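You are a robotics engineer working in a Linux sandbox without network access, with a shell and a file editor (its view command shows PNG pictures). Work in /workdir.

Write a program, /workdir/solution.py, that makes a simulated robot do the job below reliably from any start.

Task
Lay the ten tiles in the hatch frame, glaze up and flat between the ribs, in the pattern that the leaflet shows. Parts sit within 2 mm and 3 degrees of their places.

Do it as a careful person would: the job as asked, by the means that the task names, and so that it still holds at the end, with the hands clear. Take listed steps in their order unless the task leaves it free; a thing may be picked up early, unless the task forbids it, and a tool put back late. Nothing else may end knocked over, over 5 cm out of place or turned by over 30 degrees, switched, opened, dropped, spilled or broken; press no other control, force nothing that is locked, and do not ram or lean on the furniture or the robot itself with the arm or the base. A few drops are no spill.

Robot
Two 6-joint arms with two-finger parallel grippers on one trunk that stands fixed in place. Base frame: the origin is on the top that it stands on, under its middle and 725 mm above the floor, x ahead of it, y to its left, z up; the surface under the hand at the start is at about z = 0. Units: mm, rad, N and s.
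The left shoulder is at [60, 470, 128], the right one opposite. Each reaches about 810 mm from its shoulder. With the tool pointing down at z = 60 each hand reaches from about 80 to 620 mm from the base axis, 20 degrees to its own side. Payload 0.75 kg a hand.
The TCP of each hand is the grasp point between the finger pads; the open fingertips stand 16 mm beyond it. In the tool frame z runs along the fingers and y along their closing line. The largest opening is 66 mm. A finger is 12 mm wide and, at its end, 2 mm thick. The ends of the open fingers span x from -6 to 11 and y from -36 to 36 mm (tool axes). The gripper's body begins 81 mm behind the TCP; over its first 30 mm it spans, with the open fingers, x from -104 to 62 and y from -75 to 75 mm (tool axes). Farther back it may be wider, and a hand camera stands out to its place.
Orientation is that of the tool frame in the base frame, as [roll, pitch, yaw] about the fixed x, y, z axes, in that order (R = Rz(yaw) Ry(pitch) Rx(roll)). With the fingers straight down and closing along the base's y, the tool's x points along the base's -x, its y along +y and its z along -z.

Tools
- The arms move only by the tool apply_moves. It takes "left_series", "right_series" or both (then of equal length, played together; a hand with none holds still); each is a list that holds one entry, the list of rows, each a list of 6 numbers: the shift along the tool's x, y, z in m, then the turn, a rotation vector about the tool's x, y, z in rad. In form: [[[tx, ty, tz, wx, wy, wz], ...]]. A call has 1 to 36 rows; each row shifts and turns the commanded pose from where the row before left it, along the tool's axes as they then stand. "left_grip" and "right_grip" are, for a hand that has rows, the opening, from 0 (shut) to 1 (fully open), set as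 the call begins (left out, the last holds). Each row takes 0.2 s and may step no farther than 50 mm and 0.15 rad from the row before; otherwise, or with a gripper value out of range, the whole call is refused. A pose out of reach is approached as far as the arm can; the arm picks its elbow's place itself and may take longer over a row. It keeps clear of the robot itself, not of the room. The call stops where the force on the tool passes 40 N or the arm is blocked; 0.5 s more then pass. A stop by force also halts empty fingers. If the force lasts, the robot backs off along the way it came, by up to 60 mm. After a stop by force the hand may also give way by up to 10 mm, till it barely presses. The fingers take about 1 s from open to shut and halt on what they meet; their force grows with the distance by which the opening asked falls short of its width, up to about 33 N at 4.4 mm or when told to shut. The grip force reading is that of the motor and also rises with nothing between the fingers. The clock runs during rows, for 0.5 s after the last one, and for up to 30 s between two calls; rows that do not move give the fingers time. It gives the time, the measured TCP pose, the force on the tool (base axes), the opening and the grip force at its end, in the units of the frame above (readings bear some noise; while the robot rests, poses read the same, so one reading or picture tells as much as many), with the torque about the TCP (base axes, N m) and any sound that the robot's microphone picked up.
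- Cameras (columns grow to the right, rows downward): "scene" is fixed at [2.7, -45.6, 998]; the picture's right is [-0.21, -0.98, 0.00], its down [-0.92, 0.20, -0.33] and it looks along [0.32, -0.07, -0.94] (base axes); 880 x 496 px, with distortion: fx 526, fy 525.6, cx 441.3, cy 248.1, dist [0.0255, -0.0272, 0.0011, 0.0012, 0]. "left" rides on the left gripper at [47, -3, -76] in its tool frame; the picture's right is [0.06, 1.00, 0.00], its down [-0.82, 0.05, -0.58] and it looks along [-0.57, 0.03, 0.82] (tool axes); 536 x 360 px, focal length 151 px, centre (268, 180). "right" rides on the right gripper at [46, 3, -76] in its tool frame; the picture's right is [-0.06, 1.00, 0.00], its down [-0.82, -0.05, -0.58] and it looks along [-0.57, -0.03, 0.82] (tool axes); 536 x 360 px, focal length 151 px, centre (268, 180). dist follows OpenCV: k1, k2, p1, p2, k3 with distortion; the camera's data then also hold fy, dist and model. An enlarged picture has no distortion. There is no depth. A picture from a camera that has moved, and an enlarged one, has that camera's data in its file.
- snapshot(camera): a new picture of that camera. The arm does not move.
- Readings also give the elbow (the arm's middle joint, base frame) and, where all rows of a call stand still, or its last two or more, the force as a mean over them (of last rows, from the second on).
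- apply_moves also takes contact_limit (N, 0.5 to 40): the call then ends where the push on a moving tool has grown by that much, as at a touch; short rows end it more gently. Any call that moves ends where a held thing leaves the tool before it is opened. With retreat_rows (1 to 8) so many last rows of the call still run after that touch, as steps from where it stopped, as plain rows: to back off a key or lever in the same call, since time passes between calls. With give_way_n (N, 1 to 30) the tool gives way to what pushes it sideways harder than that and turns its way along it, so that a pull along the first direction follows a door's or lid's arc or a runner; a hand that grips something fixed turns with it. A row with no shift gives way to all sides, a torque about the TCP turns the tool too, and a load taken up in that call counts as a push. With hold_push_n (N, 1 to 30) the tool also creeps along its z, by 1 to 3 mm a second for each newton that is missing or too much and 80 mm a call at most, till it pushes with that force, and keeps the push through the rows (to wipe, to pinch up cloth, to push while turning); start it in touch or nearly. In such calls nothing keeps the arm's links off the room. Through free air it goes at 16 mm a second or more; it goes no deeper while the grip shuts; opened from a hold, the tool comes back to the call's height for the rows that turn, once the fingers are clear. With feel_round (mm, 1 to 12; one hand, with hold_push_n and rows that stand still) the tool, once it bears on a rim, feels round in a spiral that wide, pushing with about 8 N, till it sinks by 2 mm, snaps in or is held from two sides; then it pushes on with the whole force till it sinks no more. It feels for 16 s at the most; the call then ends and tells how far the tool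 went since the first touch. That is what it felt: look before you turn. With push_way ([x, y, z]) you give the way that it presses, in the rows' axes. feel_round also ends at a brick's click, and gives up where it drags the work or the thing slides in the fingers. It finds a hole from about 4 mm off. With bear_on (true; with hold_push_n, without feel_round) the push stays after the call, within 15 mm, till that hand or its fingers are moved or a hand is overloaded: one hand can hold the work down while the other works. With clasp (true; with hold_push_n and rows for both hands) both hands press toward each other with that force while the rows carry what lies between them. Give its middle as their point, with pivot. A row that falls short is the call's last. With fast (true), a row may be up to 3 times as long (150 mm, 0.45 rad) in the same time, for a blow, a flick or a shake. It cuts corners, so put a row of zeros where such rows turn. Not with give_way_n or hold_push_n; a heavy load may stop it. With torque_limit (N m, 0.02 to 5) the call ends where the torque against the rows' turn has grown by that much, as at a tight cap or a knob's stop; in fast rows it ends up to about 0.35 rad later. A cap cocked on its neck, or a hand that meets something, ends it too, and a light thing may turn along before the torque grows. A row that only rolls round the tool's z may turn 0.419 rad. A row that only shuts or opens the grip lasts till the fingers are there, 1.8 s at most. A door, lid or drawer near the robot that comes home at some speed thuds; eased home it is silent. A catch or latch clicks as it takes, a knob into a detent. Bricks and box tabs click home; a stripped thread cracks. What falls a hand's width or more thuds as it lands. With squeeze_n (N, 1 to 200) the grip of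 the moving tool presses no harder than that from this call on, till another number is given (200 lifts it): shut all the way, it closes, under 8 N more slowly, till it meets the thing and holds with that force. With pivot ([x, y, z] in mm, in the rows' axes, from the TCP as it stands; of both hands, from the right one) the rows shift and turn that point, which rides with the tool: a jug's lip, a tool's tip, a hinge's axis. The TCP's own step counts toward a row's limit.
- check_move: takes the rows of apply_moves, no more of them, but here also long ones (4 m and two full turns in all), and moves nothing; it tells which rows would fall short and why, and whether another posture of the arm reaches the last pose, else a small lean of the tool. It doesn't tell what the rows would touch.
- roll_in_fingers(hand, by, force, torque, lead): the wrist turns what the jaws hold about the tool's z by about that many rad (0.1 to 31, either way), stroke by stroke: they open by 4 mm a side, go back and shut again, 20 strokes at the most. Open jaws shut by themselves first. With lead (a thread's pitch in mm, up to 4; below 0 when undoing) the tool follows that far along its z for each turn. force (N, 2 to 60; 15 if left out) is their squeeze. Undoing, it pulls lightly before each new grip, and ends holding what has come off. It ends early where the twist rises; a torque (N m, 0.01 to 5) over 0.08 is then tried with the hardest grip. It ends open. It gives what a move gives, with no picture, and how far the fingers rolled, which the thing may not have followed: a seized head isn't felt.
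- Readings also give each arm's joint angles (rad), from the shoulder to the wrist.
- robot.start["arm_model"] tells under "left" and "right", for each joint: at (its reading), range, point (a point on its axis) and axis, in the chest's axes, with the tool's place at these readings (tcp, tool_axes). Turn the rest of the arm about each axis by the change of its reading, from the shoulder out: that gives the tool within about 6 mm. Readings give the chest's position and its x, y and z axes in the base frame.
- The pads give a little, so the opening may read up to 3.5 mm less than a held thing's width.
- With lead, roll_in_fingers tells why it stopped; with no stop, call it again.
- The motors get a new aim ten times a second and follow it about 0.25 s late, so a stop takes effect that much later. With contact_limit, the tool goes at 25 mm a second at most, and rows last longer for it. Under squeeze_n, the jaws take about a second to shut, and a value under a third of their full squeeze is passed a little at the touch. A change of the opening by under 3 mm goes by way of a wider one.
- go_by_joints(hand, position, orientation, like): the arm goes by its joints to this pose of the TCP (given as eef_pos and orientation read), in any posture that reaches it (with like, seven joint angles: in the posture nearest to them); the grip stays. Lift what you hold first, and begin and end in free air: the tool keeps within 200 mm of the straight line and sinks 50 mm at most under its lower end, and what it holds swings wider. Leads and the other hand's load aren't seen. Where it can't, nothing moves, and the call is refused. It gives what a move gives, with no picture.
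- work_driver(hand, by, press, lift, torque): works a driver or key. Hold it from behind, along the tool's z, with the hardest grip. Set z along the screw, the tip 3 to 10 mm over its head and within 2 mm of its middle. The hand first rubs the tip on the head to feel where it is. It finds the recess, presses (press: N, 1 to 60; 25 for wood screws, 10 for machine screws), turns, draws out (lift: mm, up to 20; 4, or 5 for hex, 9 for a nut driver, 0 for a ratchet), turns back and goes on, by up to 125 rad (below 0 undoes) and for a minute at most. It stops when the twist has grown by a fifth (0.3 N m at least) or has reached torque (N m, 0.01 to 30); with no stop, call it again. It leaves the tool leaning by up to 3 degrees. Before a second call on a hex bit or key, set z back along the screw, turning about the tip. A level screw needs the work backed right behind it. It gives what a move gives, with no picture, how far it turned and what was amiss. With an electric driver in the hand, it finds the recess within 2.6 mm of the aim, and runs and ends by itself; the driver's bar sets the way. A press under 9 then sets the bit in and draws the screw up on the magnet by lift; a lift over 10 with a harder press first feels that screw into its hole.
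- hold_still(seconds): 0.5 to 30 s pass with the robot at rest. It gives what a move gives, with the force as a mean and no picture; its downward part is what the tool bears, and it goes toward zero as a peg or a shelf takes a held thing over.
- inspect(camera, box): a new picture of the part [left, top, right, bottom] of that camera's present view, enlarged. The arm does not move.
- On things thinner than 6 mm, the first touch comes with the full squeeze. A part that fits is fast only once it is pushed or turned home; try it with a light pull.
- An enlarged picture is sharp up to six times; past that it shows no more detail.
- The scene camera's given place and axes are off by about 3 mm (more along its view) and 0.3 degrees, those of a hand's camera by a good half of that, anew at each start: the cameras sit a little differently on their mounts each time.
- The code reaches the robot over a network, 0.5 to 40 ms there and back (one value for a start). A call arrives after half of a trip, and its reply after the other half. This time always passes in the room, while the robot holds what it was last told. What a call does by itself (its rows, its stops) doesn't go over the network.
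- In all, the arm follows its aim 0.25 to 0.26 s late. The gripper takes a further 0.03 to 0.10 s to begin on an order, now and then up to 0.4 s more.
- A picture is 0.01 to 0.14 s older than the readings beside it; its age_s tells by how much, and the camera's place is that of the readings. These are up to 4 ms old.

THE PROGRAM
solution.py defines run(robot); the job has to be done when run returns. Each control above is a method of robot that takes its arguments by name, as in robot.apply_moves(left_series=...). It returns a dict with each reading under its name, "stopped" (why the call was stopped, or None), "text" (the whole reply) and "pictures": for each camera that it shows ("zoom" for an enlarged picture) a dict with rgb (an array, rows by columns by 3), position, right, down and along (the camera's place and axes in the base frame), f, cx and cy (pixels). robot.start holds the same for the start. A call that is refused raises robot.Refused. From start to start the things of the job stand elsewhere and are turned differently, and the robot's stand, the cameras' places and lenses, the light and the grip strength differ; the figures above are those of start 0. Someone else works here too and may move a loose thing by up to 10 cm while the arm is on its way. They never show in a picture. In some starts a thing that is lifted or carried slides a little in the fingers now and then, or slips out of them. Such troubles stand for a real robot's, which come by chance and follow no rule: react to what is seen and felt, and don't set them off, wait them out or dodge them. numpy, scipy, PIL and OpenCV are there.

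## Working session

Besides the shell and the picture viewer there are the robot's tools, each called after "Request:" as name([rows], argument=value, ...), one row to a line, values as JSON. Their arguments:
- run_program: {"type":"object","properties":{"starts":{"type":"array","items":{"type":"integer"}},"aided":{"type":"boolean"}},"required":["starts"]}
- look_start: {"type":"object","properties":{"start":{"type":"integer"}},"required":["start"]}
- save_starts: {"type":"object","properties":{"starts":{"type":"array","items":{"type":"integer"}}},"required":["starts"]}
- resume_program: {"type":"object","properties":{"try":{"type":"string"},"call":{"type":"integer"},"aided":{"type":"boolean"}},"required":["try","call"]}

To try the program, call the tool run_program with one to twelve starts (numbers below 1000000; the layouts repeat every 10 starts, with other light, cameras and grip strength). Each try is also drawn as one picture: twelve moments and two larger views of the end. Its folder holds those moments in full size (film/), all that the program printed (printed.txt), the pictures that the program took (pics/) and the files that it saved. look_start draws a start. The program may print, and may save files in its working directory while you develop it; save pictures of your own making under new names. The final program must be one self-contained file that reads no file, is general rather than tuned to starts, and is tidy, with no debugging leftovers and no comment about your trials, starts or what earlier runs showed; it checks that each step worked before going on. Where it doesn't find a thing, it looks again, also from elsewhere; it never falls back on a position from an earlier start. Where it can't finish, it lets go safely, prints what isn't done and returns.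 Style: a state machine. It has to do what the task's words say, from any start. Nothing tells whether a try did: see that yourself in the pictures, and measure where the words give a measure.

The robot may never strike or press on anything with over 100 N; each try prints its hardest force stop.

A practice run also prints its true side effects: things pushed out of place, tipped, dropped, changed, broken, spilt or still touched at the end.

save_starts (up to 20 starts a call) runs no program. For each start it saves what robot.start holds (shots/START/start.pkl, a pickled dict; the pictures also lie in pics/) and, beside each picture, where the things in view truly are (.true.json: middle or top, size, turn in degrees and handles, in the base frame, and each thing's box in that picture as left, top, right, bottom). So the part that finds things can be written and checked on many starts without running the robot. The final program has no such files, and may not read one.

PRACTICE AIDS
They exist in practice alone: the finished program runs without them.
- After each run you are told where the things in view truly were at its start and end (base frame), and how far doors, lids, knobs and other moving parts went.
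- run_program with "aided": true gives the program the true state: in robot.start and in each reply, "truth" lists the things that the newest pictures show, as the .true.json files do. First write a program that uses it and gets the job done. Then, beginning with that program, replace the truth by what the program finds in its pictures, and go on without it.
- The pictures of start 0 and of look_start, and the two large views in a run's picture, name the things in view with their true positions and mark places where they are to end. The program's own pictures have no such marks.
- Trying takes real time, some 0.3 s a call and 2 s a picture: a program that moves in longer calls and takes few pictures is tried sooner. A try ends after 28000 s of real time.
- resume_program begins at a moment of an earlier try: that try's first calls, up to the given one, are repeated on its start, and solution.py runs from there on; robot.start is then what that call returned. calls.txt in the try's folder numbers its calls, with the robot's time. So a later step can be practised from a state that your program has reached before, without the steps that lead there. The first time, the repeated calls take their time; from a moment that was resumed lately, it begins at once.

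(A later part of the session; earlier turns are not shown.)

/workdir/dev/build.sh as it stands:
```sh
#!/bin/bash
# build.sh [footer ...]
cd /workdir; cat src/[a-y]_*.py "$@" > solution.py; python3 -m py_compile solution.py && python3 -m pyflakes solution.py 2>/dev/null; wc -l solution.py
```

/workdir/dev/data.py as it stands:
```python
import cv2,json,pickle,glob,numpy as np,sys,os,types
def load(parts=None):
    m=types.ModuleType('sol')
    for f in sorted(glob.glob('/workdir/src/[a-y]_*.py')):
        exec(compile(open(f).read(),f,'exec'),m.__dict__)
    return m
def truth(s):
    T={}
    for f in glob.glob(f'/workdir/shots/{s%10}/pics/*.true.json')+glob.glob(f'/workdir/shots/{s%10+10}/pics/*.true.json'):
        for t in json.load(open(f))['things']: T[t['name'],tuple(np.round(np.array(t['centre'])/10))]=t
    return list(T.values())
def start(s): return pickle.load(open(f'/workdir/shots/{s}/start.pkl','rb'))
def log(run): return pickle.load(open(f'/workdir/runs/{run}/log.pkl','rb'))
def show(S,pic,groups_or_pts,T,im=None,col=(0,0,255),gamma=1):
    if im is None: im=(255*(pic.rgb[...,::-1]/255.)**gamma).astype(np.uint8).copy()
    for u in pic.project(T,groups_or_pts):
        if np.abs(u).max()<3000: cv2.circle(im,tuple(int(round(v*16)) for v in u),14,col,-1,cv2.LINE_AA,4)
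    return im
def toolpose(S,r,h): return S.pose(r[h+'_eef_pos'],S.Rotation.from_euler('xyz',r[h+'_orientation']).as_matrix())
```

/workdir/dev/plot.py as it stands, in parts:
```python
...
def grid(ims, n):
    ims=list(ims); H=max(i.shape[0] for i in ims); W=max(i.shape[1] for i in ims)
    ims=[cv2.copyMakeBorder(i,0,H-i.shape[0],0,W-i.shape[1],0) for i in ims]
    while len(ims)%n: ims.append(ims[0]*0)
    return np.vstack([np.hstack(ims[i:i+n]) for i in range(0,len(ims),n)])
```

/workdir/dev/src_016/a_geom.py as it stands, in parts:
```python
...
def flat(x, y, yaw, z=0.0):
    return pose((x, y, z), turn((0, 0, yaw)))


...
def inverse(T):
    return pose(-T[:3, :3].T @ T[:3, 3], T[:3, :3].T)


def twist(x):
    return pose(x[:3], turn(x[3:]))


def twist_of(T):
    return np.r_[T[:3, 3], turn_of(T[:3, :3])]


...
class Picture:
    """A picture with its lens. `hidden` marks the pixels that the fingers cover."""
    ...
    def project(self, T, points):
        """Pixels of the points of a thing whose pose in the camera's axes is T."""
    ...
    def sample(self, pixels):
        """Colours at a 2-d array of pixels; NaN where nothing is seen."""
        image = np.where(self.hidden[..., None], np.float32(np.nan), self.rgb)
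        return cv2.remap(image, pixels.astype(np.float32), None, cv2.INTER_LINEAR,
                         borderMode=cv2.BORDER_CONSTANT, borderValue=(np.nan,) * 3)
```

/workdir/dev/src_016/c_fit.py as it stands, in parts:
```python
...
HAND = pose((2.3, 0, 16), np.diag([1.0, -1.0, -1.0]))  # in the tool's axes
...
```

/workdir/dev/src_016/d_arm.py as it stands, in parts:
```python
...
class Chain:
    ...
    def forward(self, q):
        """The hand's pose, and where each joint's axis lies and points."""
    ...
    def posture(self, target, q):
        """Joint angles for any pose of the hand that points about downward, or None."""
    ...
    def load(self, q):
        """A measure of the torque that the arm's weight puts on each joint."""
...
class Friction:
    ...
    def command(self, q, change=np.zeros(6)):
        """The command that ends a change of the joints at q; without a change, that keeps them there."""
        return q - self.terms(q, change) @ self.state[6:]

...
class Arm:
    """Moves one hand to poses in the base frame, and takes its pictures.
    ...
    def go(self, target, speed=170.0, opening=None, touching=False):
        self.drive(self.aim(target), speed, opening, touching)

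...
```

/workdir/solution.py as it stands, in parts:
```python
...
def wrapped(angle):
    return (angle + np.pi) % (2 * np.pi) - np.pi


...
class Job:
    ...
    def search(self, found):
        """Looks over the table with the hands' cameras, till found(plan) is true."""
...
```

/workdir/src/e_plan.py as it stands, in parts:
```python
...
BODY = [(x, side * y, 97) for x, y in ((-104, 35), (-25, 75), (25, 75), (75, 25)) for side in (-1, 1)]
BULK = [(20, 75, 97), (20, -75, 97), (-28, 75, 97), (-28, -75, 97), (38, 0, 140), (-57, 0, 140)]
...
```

View /workdir/v/a.png

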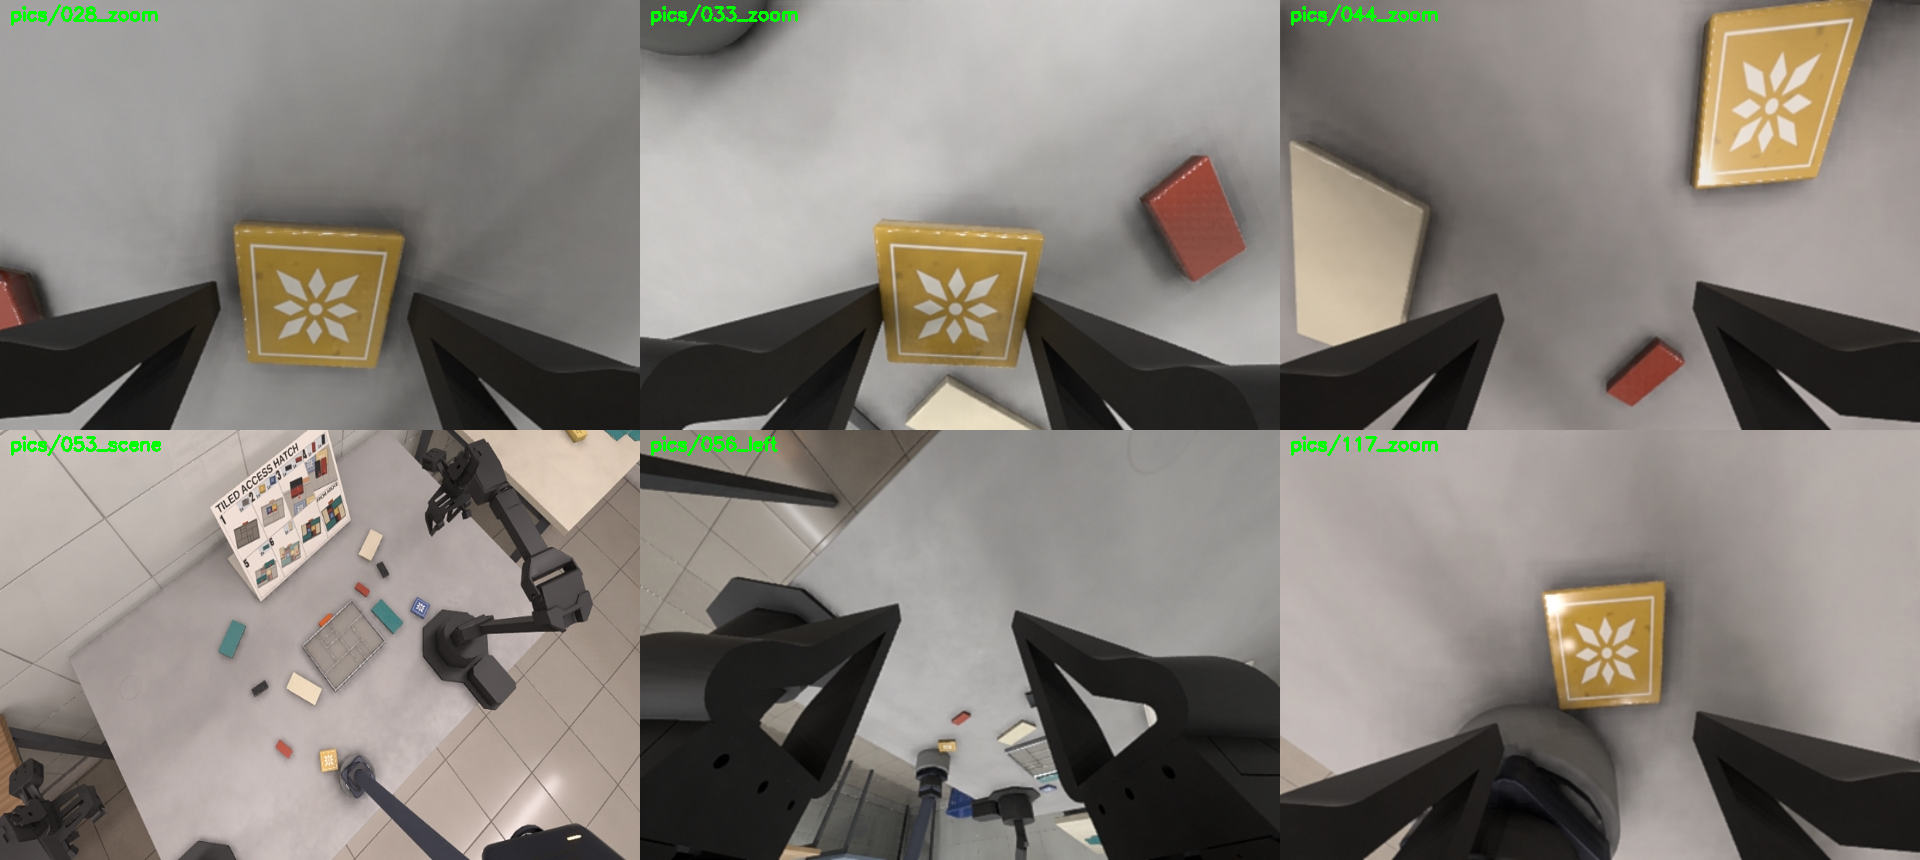

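```bash
cd /workdir; cat dev/exp_map.py; ls runs | grep -v -E "^0(09|1[0-9]|2[01])"; grep -l "check_move" runs/*/calls.txt | head; cat dev/replay.py | head -40; cat dev/t_plan.py
```

```text
import pickle
def run(robot):
    arm=Arm(robot,'right'); out=[]; Arm(robot,'left').go(flat(300,520,np.pi,220))
    def row(A,B):
        s=twist_of(inverse(A@inverse(HAND))@B@inverse(HAND)); return [*map(float,s[:3]/1000),*map(float,s[3:])]
    def probe(tag,target):
        top=raised(target,110)
        try:
            r=robot.check_move(right_series=[[row(arm.command,top),row(top,raised(target,-10))]]); r={k:v for k,v in r.items() if k not in('pictures','truth')}
        except robot.Refused as e: r={'text':'REFUSED '+str(e)}
        out.append((tag,target,r))
        pickle.dump(out,open('map.pkl','wb'))
    for b in (0,50,-40):
        B=np.radians(b); home=flat(60+260*np.cos(B),-470+260*np.sin(B),B+np.pi,110); arm.go(home); print('q',arm.q)
        for r in (130,150,170,190,210,230):
            for y in (0,45,90,135,165,-45,-90,-135):
                for lean in (0,.15,.3):
                    if b and (y%90 or lean==.15): continue
                    R=turn(lean*np.array([-np.sin(B),np.cos(B),0]))@turn((0,0,B+np.pi+np.radians(y)))
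                    probe(('base',b,r,y,lean),pose((60+r*np.cos(B),-470+r*np.sin(B),0),R))
    arm.go(flat(230,-100,np.pi+1.1,110))
    for x,yy in ((90,0),(120,0),(150,0),(180,0),(120,-70),(90,-100),(120,70),(150,70)):
        for y in (0,45,90,135,-45,-90,-135): probe(('post',x,yy,y),flat(x,yy,np.pi+1.4+np.radians(y)))
    pickle.dump(out,open('map.pkl','wb'))
002_start8
003_start0
004_start7
005_start7
006_start7
007_start12
007_start23
007_start36
007_start4
008_start12
008_start23
008_start4
runs/008_start12/calls.txt
runs/008_start23/calls.txt
runs/008_start4/calls.txt
runs/012_start25/calls.txt
runs/013_start25/calls.txt
from data import *; from plot import *
S=load(); globals().update({k:v for k,v in S.__dict__.items() if not k.startswith('__')})
np.set_printoptions(precision=1, suppress=True, linewidth=200); DEG=np.r_[1,1,1,57.3,57.3,57.3]
_L={}
def fits(run):
    if run not in _L: _L[run]=pickle.load(open(f'/workdir/runs/{run}/log.pkl','rb'))[0]
    return _L[run]
_F={}
def pic(run,call,hidden=None):
    if run not in _F:
        fs=sorted((f for f in glob.glob(f'/workdir/runs/{run}/pics/*.png') if not os.path.basename(f).startswith('000')),key=lambda f:int(os.path.basename(f).split('_')[0]))
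        cs=[int(l.split()[0]) for l in open(f'/workdir/runs/{run}/calls.txt') if 'inspect' in l or 'snapshot' in l]; assert len(fs)==len(cs),(len(fs),len(cs)); _F[run]=dict(zip(cs,fs))
    f=_F[run][call]; d=json.load(open(f[:-3]+'json')); d['rgb']=cv2.imread(f)[...,::-1]
    p=Picture(d); p.call=call
    if hidden is not None: p.hidden=np.unpackbits(hidden)[:p.hidden.size].reshape(p.hidden.shape)>0
    return p
def groups_of(p,e,T):
    if e['name']=='fit_tile':
        return tile_edges(p,T,e['args'][0])
    return frame_edges(p,T,e['args'][2] if len(e['args'])>2 else [])
def draw(p,groups,T,scale=2,crop=None,marks=True,text=''):
    im=cv2.resize(p.rgb[...,::-1].astype(np.uint8),None,fx=scale,fy=scale,interpolation=cv2.INTER_CUBIC); U=[]
    for c in cv2.findContours(cv2.resize(p.hidden.astype(np.uint8),None,fx=scale,fy=scale,interpolation=0),cv2.RETR_LIST,cv2.CHAIN_APPROX_SIMPLE)[0]: cv2.polylines(im,[c],True,(200,200,0))
    for g in groups:
        g=thinned(p,T,g)
        if not len(g.points): continue
        J,i,off,st,seen=cross_edges(p,T,g,3); u=(p.project(T,g.points)+.5)*scale-.5; U.append(u[seen])
        for k in np.nonzero(seen)[0] if marks else ():
            ok=(np.abs(off[i==k])<1.2).any(); cv2.circle(im,tuple(int(round(v*16)) for v in u[k]),18,(0,255,0) if ok else (0,0,255),-1,cv2.LINE_AA,4)
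    if crop and U and len(np.vstack(U)):
        U=np.vstack(U); c=(U.min(0)+U.max(0))/2; w,h=crop; x=int(np.clip(c[0]-w/2,0,im.shape[1]-w)); y=int(np.clip(c[1]-h/2,0,im.shape[0]-h)); im=im[y:y+h,x:x+w].copy()
    cv2.putText(im,text,(3,13),0,.45,(255,0,255)); return im
def view(cases,name='fit_tile',scale=2,crop=(380,330),n=4,which=0,marks=True):
    ims=[]
    for run,call in cases:
        e=[e for e in fits(run) if e['call']==call and e['name']==name][which]; p=pic(run,call,e['hidden']); T=e['fit'][0]
        ims.append(draw(p,groups_of(p,e,T),T,scale,crop,marks,f"{run[-7:]} {call} {e['state']} {e['fit'][3]}/{e['fit'][2]}"))
    cv2.imwrite('/workdir/v/a.png',grid(ims,n))
from data import *; import time
S=load(); globals().update(S.__dict__)
np.set_printoptions(precision=0, suppress=True, linewidth=200)
class R: pass
for s in range(10):
    r=R(); r.start=start(s); arms=[Arm(r,'left'),Arm(r,'right')]; W=World(); tr=truth(s)
    t=[t for t in tr if 'frame' in t['name']][0]; W.frame=flat(*t['centre'][:2],np.radians(t['yaw']))@pose((0,-8.5,0))
    lf=[t for t in tr if 'leaf' in t['name']][0]; LF=flat(*lf['centre'][:2],np.radians(lf['yaw']))
    cols={'square tile':['yellow','blue'],'narrow tile':['black','red']*2,'long tile':['teal','cream']*2}
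    for t in tr:
        if t['name'] in cols and cols[t['name']]: W.loose.append(Tile(cols[t['name']].pop(),flat(*t['centre'][:2],np.radians(t['yaw']))))
    out=[]; t0=time.time()
    for slot in SLOTS:
        for k in range(3):
            b=W.best_pick(arms,slot)
            if b is None: out.append('NONE'); break
            arm,tile,grip,direct=b; H=tile.place@grip.hand; W.forget(tile)
            B=carry(inverse(LF)@H,BODY); leaf=np.hypot(np.maximum(0,-96+.5*B[:,2]-B[:,1]),np.maximum(0,np.abs(B[:,0])-210)).min()
            out.append('%s%s r%.0f c%.0f%s%s'%(slot.colour[:3],arm.name[0].upper(),apart(tile.place,arm.shoulder),W.pick_cost(arm,tile,grip),' p%.0f'%np.degrees(np.arccos(grip.hand[2,2])) if grip.hand[2,2]<.999 else '',' LEAF%.0f'%leaf if leaf<40 else ''))
            if direct: c,g=W.best_goal(arm,slot,grip); W.laid[slot]=g; out[-1]+=' >r%.0f c%.0f'%(apart(W.frame@g,arm.shoulder),c); break
            p=W.free_place(arm,arms[1-arms.index(arm)],slot.colour,grip); W.loose.append(Tile(slot.colour,p)); out[-1]+=' via%s'%p[:2,3]
    print(s,'%.0fs'%(time.time()-t0),' | '.join(out))
```

```bash
cd /workdir; ls runs/012_start25 runs/013_start25; python3 - <<'EOF'
import pickle,glob,collections,re
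for f in glob.glob('runs/01[23]_start25/map.pkl'):
    out=pickle.load(open(f,'rb')); print(f,len(out))
    c=collections.Counter(re.sub(r'[-\d.]+','#',r['text'])[:400] for t,T,r in out)
    for k,v in c.most_common(8): print(v,k)
    print(out[0][2].keys())
    for t,T,r in out:
        if t[0]=='post' and t[1]<125 and t[2]==0: print(t,r['text'][:260])
EOF
```

```text
runs/012_start25:
calls.txt
film
film.png
pics
printed.txt
solution.py

runs/013_start25:
calls.txt
film
film.png
map.pkl
pics
printed.txt
solution.py
runs/013_start25/map.pkl 272
193 every row is in reach
53 right hand would fall short: row # (row #: the arm would meet the robot's body; short by # mm and # rad; no clear posture reaches the last pose from here; it does with the tool turned by [#, #, #] rad about the base axes)
25 right hand would fall short: row # (row #: the arm would meet the robot's body; short by # mm and # rad; no clear posture reaches the last pose from here)
1 right hand would fall short: row # (row #: the arm would meet the robot's body; short by # mm and # rad; another posture of the arm reaches the last pose)
dict_keys(['stopped', 'text', 'right hand would fall short'])
('post', 90, 0, 0) right hand would fall short: row 2 (row 2: the arm would meet the robot's body; short by 59.0 mm and 0.0 rad; no clear posture reaches the last pose from here; it does with the tool turned by [0.087, 0.524, 0.0] rad about the base axes)
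('post', 90, 0, 45) right hand would fall short: row 2 (row 2: the arm would meet the robot's body; short by 46.0 mm and 0.0 rad; no clear posture reaches the last pose from here; it does with the tool turned by [-0.297, 0.419, 0.0] rad about the base axes)
('post', 90, 0, 90) right hand would fall short: row 2 (row 2: the arm would meet the robot's body; short by 109.0 mm and 0.0 rad; no clear posture reaches the last pose from here; it does with the tool turned by [-0.262, 0.052, 0.0] rad about the base axes)
('post', 90, 0, 135) right hand would fall short: row 2 (row 2: the arm would meet the robot's body; short by 11.0 mm and 0.0 rad; no clear posture reaches the last pose from here; it does with the tool turned by [0.209, 0.157, 0.0] rad about the base axes)
('post', 90, 0, -45) every row is in reach
('post', 90, 0, -90) every row is in reach
('post', 90, 0, -135) right hand would fall short: row 2 (row 2: the arm would meet the robot's body; short by 39.0 mm and 0.0 rad; no clear posture reaches the last pose from here; it does with the tool turned by [-0.297, 0.419, 0.0] rad about the base axes)
('post', 120, 0, 0) every row is in reach
('post', 120, 0, 45) every row is in reach
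('post', 120, 0, 90) right hand would fall short: row 2 (row 2: the arm would meet the robot's body; short by 13.0 mm and 0.0 rad; no clear posture reaches the last pose from here; it does with the tool turned by [-0.262, 0.052, 0.0] rad about the base axes)
('post', 120, 0, 135) every row is in reach
('post', 120, 0, -45) every row is in reach
('post', 120, 0, -90) every row is in reach
('post', 120, 0, -135) every row is in reach
```

```bash
cd /workdir; cat > dev/exp_post.py <<'EOF'

import pickle
def run(robot):
    arms=[Arm(robot,'left'),Arm(robot,'right')]; out=[]; rng=np.random.default_rng(0)
    def row(A,B):
        s=twist_of(inverse(A@inverse(HAND))@B@inverse(HAND)); return [*map(float,s[:3]/1000),*map(float,s[3:])]
    for arm in arms: arm.go(flat(300,1.1*arm.shoulder[1,3],np.pi,220))
    for arm in arms:
        side=np.sign(arm.shoulder[1,3]); arm.go(flat(260,100*side,np.pi-side*1.1,110)); n=0
        while n<450:
            b=rng.uniform(-1.45,1.45); yaw=rng.uniform(-np.pi,np.pi); pitch=rng.choice([0,0,0.14,-0.14,0.3,-0.3,0.45,-0.45]); z=rng.choice([5,5,50])
            A,B=(flat(r*np.cos(b),r*np.sin(b),yaw,z)@twist((0,0,0,0,pitch,0)) for r in (215,15))
            qs=[arm.chain.posture(T,arm.q) for T in (A,B)]
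            if any(q is None or (q<arm.chain.limits[:,0]+.05).any() or (q>arm.chain.limits[:,1]-.05).any() for q in qs) or abs(qs[0][5]-qs[1][5])>2: continue
            P=[arm.command]
            for k in (1,2,3):
                T=arm.chain.forward(arm.q+(qs[0]-arm.q)*k/3)[0]; T[:3,3]=arm.command[:3,3]+(A[:3,3]-arm.command[:3,3])*k/3
                if k<3: T[:2,3]*=max(1,225/np.linalg.norm(T[:2,3]))
                P.append(T)
            P.append(B); n+=1
            try: text=robot.check_move(**{arm.name+'_series':[[row(a,c) for a,c in zip(P,P[1:])]]})['text']
            except robot.Refused as e: text='REFUSED '+str(e)
            out.append((arm.name,b,yaw,pitch,z,A,B,qs,text))
            if n%25==0: pickle.dump(out,open('post.pkl','wb'))
        arm.go(flat(300,1.1*arm.shoulder[1,3],np.pi,220))
    pickle.dump(out,open('post.pkl','wb'))
EOF
dev/build.sh dev/exp_post.py
```

```text
1903 solution.py
```

Request:
resume_program(try="021_start2310", call=0)

```text
refused: call: 1 to 917 in that try
```

Request:
run_program(starts=[2310], aided=true)

```text
start 2310: the program ran to its end; ended at 46 s after 906 calls; force stops 0; side effects: none; picture: runs/022_start2310/film.png
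truly, at the start (base frame, mm): hatch frame middle [294.0, -190.0, 7.0], turned -88.0 degrees; long tile middle [260.0, -356.0, 5.0], turned 5.0 degrees; long tile middle [522.0, 86.0, 5.0], turned -60.0 degrees; long tile middle [469.0, -467.0, 5.0], turned -67.0 degrees; long tile middle [266.0, -13.0, 5.0], turned 25.0 degrees; square tile middle [211.0, -460.0, 5.0], turned -70.0 degrees; square tile middle [287.0, 184.0, 5.0], turned -63.0 degrees; narrow tile middle [351.0, 94.0, 5.0], turned -97.0 degrees; narrow tile middle [375.0, -346.0, 5.0], turned 15.0 degrees; narrow tile middle [181.0, 125.0, 5.0], turned 17.0 degrees; narrow tile middle [380.0, -445.0, 5.0], turned -12.0 degrees; leaflet middle [667.0, -254.0, 133.0], turned -86.0 degrees
truly, at the end (base frame, mm): hatch frame middle [294.0, -190.0, 7.0], turned -88.0 degrees; long tile middle [260.0, -356.0, 5.0], turned 5.0 degrees; long tile middle [522.0, 86.0, 5.0], turned -60.0 degrees; long tile middle [469.0, -467.0, 5.0], turned -67.0 degrees; long tile middle [266.0, -13.0, 5.0], turned 25.0 degrees; square tile middle [211.0, -460.0, 5.0], turned -70.0 degrees; square tile middle [287.0, 184.0, 5.0], turned -63.0 degrees; narrow tile middle [351.0, 94.0, 5.0], turned -97.0 degrees; narrow tile middle [375.0, -346.0, 5.0], turned 15.0 degrees; narrow tile middle [181.0, 125.0, 5.0], turned 17.0 degrees; narrow tile middle [380.0, -445.0, 5.0], turned -12.0 degrees
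```

```bash
cd /workdir; cp dev/sol_020.py solution.py; cat > dev/an_post.py <<'EOF'
from data import *; import re,collections
from scipy.optimize import least_squares
S=load(); globals().update({k:v for k,v in S.__dict__.items() if not k.startswith('__')})
np.set_printoptions(precision=1, suppress=True, linewidth=200)
out=pickle.load(open('/workdir/runs/022_start2310/post.pkl','rb'))
c=collections.Counter(re.sub(r'[-\d.]+','#',o[-1])[:130] for o in out)
for k,v in c.most_common(12): print(v,k)
D=[]
for name,b,yaw,pitch,z,A,B,qs,text in out:
    m=re.search(r"short: row 4 \(row 4: the arm would meet the robot's body; short by ([\d.]+) mm and ([\d.]+) rad",text)
    if m and float(m[2])<.02:
        r=15+float(m[1]); D.append((name,b,yaw,pitch,z,r,flat(r*np.cos(b),r*np.sin(b),yaw,z)@twist((0,0,0,0,pitch,0))))
print(len(D)); pickle.dump(D,open('/tmp/D.pkl','wb'))
for p in (0,.14,-.14,.3,-.3,.45,-.45):
    line=[]
    for a in range(-180,180,30):
        v=[d[5] for d in D if d[3]==p and abs(wrapped(d[2]-d[1]-np.radians(a)))<np.radians(15)]
        line.append('%3d:%s'%(a,'%3.0f-%3.0f'%(min(v),max(v)) if v else '   -   '))
    print('%5.2f'%p,' '.join(line))
EOF
cd dev; python3 an_post.py
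```

```text
450 left hand would fall short: row # (row #: the arm would meet the robot's body; short by # mm and # rad; no clear posture reaches t
449 right hand would fall short: row # (row #: the arm would meet the robot's body; short by # mm and # rad; no clear posture reaches 
1 right hand would fall short: row #, # (row #: the arm would meet the robot's body; short by # mm and # rad; no clear posture reach
899
 0.00 -180: 60- 90 -150: 50- 91 -120: 79-113 -90: 86-115 -60: 78-113 -30: 60-129   0:104-135  30: 70-114  60:101-112  90: 88-112 120: 75-111 150: 53- 89
 0.14 -180: 64-105 -150: 65- 99 -120: 90-118 -90: 86-115 -60: 75-108 -30: 55- 99   0: 84-103  30: 74- 98  60: 79-105  90: 87-110 120: 80-113 150: 66-103
-0.14 -180: 49- 61 -150: 60- 80 -120: 88-104 -90: 86-113 -60: 86-114 -30: 80-148   0:131-153  30: 64-121  60: 94-118  90: 85-114 120: 73-105 150: 47- 78
 0.30 -180: 95-122 -150: 74-110 -120: 97-120 -90: 80-111 -60: 72-107 -30: 63- 88   0: 61- 84  30: 49- 85  60: 79-104  90: 87-108 120: 97-121 150: 75-116
-0.30 -180: 42- 56 -150: 34- 76 -120: 56-107 -90:108-112 -60: 96-122 -30: 76-164   0:137-182  30: 77-170  60:103-124  90: 91-111 120: 82-104 150: 47- 72
 0.45 -180: 97-211 -150: 91-123 -120: 95-129 -90: 86-114 -60: 77-104 -30: 51- 76   0: 35- 64  30: 50- 73  60: 73-100  90: 89-110 120:101-132 150: 91-127
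-0.45 -180: 40- 50 -150: 55- 65 -120: 78- 93 -90: 85-110 -60: 94-131 -30: 96-182   0:166-212  30: 93-182  60: 98-130  90: 86-107 120: 70-101 150: 33- 74
```

```bash
cd /workdir/dev; cat > an_post2.py <<'EOF'
from data import *
from scipy.optimize import least_squares
S=load(); globals().update({k:v for k,v in S.__dict__.items() if not k.startswith('__')})
np.set_printoptions(precision=1, suppress=True, linewidth=200)
D=pickle.load(open('/tmp/D.pkl','rb')); T=np.array([d[6] for d in D])
def dist(P,T): return np.linalg.norm((np.einsum('nij,kj->nki',T[:,:3,:3],P)+T[:,None,:3,3])[...,:2],axis=2)
for name,P in (('BULK',BULK),('BODY',BODY)):
    d=dist(np.array(P,float),T).min(1); print(name,np.percentile(d,[0,1,10,50,90,99,100]))
def res(x):
    x=x.reshape(-1,4); P=np.vstack([x[:,:3],x[:,:3]*[1,-1,1]]); return (dist(P,T)-np.r_[x[:,3],x[:,3]]).min(1)
rng=np.random.default_rng(0)
for K in (4,5,6,7):
    best=None
    for k in range(25):
        base=np.array([(20,65,97,40),(-28,65,97,40),(70,10,130,40),(-30,0,230,60),(-60,0,140,40),(0,30,10,30),(30,0,216,40)],float)[:K]
        x=base+rng.normal(0,[12,10,25,5],(K,4))
        r=least_squares(res,x.ravel(),loss='soft_l1',f_scale=2,max_nfev=80)
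        if best is None or r.cost<best.cost: best=r
    print(K,best.cost,np.percentile(res(best.x),[0,1,10,50,90,99,100])); print(best.x.reshape(-1,4))
EOF
python3 an_post2.py
```

```text
BULK [  8.1  11.2  22.3  40.8  68.   86.4 116. ]
BODY [  1.1   3.8  12.3  30.2  44.4  58.5 103. ]
4 9557.641036831117 [-32.7 -22.3 -16.4   0.3   7.3  17.1  79.3]
[[ 15.7  53.3  51.6  53.3]
 [-15.   48.   44.   59.7]
 [ 89.9  17.8  88.1  13.2]
 [-78.   -0.  180.4  50.2]]
5 8641.537258269047 [-32.7 -22.2 -13.5   0.1   7.9  13.6  79.2]
[[  8.9  49.5  53.4  59.8]
 [-55.8  83.4  54.4  15.6]
 [ 91.   17.5  86.4  13. ]
 [-74.    2.4 211.3  49. ]
 [-76.7 -29.1  82.9  26. ]]
6 8188.384691166917 [-28.1 -21.8 -13.    0.2   7.9  14.9  72.4]
[[  30.7   91.9   83.    18.8]
 [ -23.7   57.7   45.4   48.7]
 [  70.9   12.4  141.5   13.3]
 [ -49.5   -3.8  238.    53.6]
 [-121.1   17.6  165.3   14.2]
 [  22.4   45.8   25.2   46. ]]
7 7633.338489517209 [-32.2 -18.9 -11.6   0.2   7.8  15.1  64.3]
[[ 25.3  91.5 100.8  18.9]
 [-51.6  83.1  55.7  17.7]
 [ 72.4  10.5 133.1  12.8]
 [-30.1  49.7 265.   16.5]
 [-81.   -2.6 182.2  46.7]
 [  0.7  42.5  16.   62.4]
 [ 21.2 -50.  277.3  19.6]]
```

```bash
cd /workdir/dev; cat > an_post3.py <<'EOF'
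from data import *
S=load(); globals().update({k:v for k,v in S.__dict__.items() if not k.startswith('__')})
D=pickle.load(open('/tmp/D.pkl','rb'))
print(np.histogram([d[5] for d in D],np.arange(30,220,5))[0])
im=np.full((900,1500,3),255,np.uint8)
for k,p in enumerate((0,.3,-.3)):
  for r in range(0,220,20): cv2.line(im,(0,300*k+290-int(r*1.3)),(1500,300*k+290-int(r*1.3)),(225,225,225)); cv2.putText(im,str(r),(0,300*k+290-int(r*1.3)),0,.35,(0,0,0))
  for d in D:
    if d[3]==p:
        x=750+int(np.degrees(wrapped(d[2]-d[1]))*4); y=300*k+290-int(d[5]*1.3)
        cv2.circle(im,(x,y),4,(0,0,255) if d[0]=='left' else (255,0,0),-1 if d[4]==5 else 1); cv2.putText(im,'%d'%np.degrees(d[1]),(x+4,y),0,.3,(0,120,0))
cv2.imwrite('/workdir/v/a.png',im)
EOF
python3 an_post3.py
```

```text
[  2   2   6   9  13  17  31  26  38  40  52  84  69  68  86 108  82  44
  40  23  18   2   0   9   5   0   4   2   4   0   6   1   3   3   0   0
   2]
```

View /workdir/v/a.png

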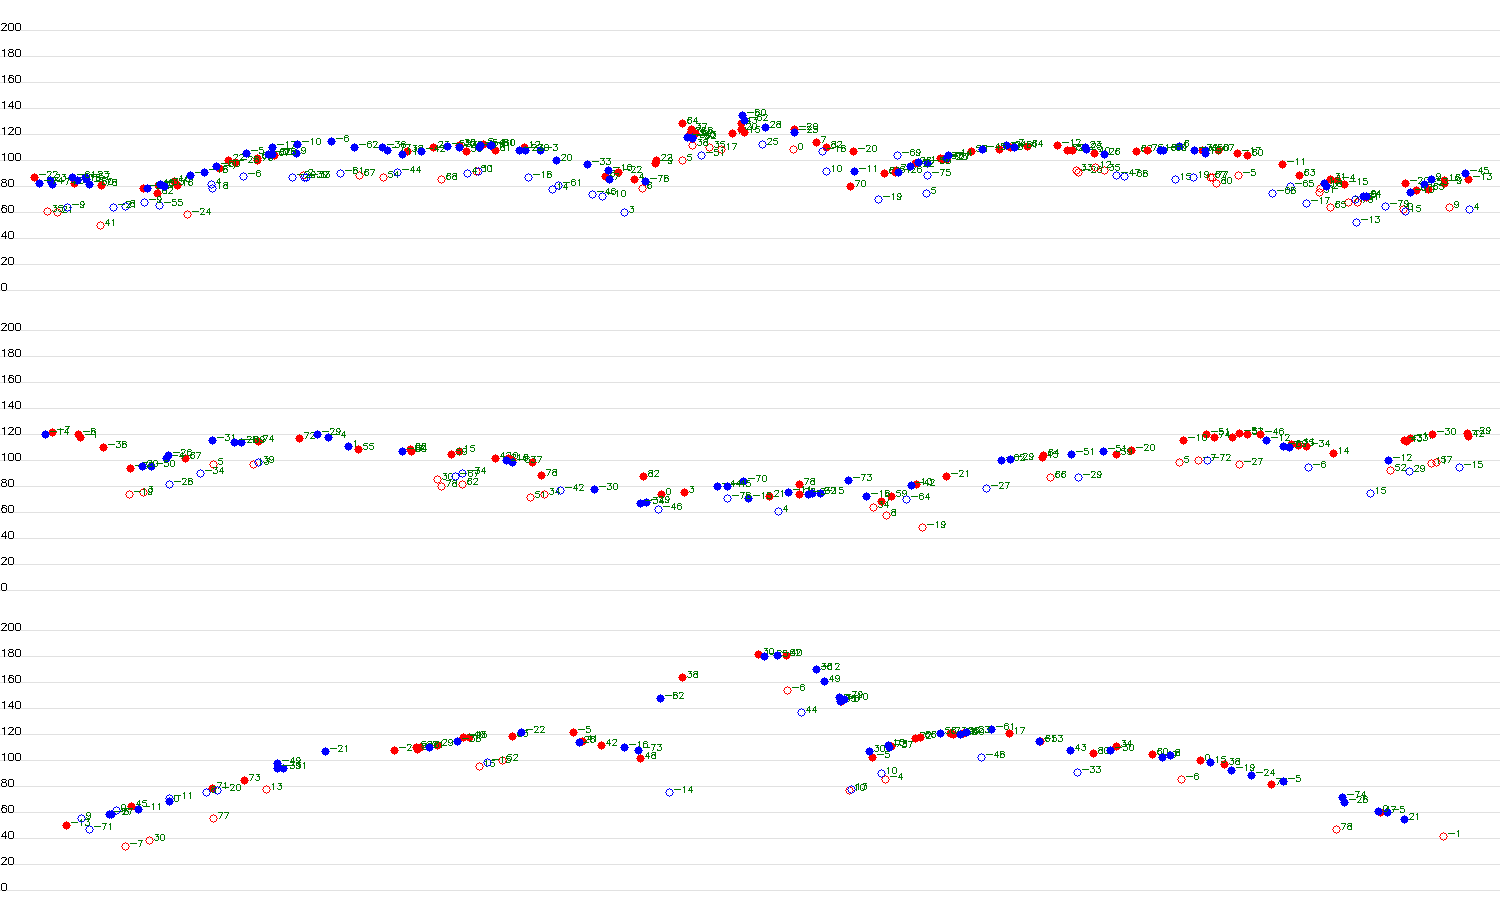

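```bash
cd /workdir/dev; cat > an_post4.py <<'EOF'
from data import *
from scipy.optimize import least_squares
S=load(); globals().update({k:v for k,v in S.__dict__.items() if not k.startswith('__')})
np.set_printoptions(precision=1, suppress=True, linewidth=200)
D0=pickle.load(open('/tmp/D.pkl','rb')); D=[d for d in D0 if d[4]==5]; T=np.array([d[6] for d in D])
def dist(P,T): return np.linalg.norm((np.einsum('nij,kj->nki',T[:,:3,:3],P)+T[:,None,:3,3])[...,:2],axis=2)
def room(x,T):
    x=x.reshape(-1,4); P=np.vstack([x[:,:3],x[:,:3]*[1,-1,1]]); return (dist(P,T)-np.r_[x[:,3],x[:,3]]).min(1)
U=T[:,:3,3]*[1,1,0]; U/=np.linalg.norm(U,axis=1)[:,None]
def res(x):
    out=[room(x,T)]
    for s in (15,35,60):
        T2=T.copy(); T2[:,:3,3]+=s*U; out.append(np.minimum(0,room(x,T2)))
    return np.concatenate(out)
rng=np.random.default_rng(0)
for K in (3,4,5,6):
    best=None
    for k in range(12):
        base=np.array([(0,72,97,38),(-90,0,150,36),(55,5,110,30),(0,35,30,40),(-30,0,230,60),(30,0,216,40)],float)[:K]
        x=base+rng.normal(0,[10,6,20,4],(K,4))
        r=least_squares(res,x.ravel(),loss='soft_l1',f_scale=2,max_nfev=80)
        if best is None or r.cost<best.cost: best=r
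    print(K,best.cost,np.percentile(room(best.x,T),[0,1,10,50,90,99,100]),np.percentile(room(best.x,np.array([d[6] for d in D0 if d[4]==50])),[0,1,10,50,90,99,100])); print(best.x.reshape(-1,4))
EOF
python3 an_post4.py
cat > t_edge.py <<'EOF'
from data import *; from plot import *
S=load(); globals().update({k:v for k,v in S.__dict__.items() if not k.startswith('__')})
ims=[]
for s in range(20):
    p=Picture(start(s)['pictures']['scene']); x,y=np.meshgrid(np.arange(-120,240,3.),np.arange(-750,750,3.)); 
    im=np.nan_to_num(p.sample(p.project(inverse(p.place),np.dstack([x,y,0*x+4]))))[...,::-1].astype(np.uint8).copy()
    for v,c in ((20,(0,0,255)),(60,(0,200,0))): im[::4,int((v+120)/3)]=c
    ims.append(im)
cv2.imwrite('/workdir/v/a.png',grid(ims,10))
EOF
python3 t_edge.py
```

```text
3 3039.026730666028 [-15.3  -8.9  -5.5   0.1   5.4  14.7  73.8] [-28.2 -27.9 -24.3 -17.5  -6.6   3.7   7.8]
[[ -2.8  37.3  54.3  76.4]
 [-92.8 -12.3 179.9  36.4]
 [ 52.2   3.7 132.1  32.7]]
4 2301.6393424035427 [-15.3  -8.1  -4.4  -0.1   4.   14.   73.6] [-27.1 -26.4 -23.  -17.5  -7.    1.9  10.8]
[[ -2.5  38.7  42.5  73.4]
 [-94.9 -13.6 179.8  34.5]
 [ 51.9   3.5 132.7  32.9]
 [ -3.2  54.8 108.   57.3]]
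5 2154.8838135273754 [-15.2  -7.9  -4.1  -0.1   4.1  12.5  73.6] [-27.  -26.3 -22.9 -17.2  -7.2   1.8  11. ]
[[ -2.9  54.5 107.6  57.5]
 [-94.6   5.6 171.4  34.7]
 [ 51.9  -3.5 132.7  32.9]
 [ -2.4  38.9  41.7  73.1]
 [-48.1  13.5 254.9  44.5]]
6 1932.525820037484 [-15.3  -7.5  -3.9  -0.1   4.1  11.3  20.1] [-27.  -26.3 -22.9 -17.1  -7.2   1.7  11.1]
[[ -2.9  54.6 107.9  57.4]
 [-95.   -5.3 171.1  34.4]
 [ 53.7  -5.9 129.8  30.5]
 [ -2.4  39.   41.5  73.1]
 [-49.1  13.2 251.9  44.9]
 [ 73.   -9.3 268.9   8.3]]
```

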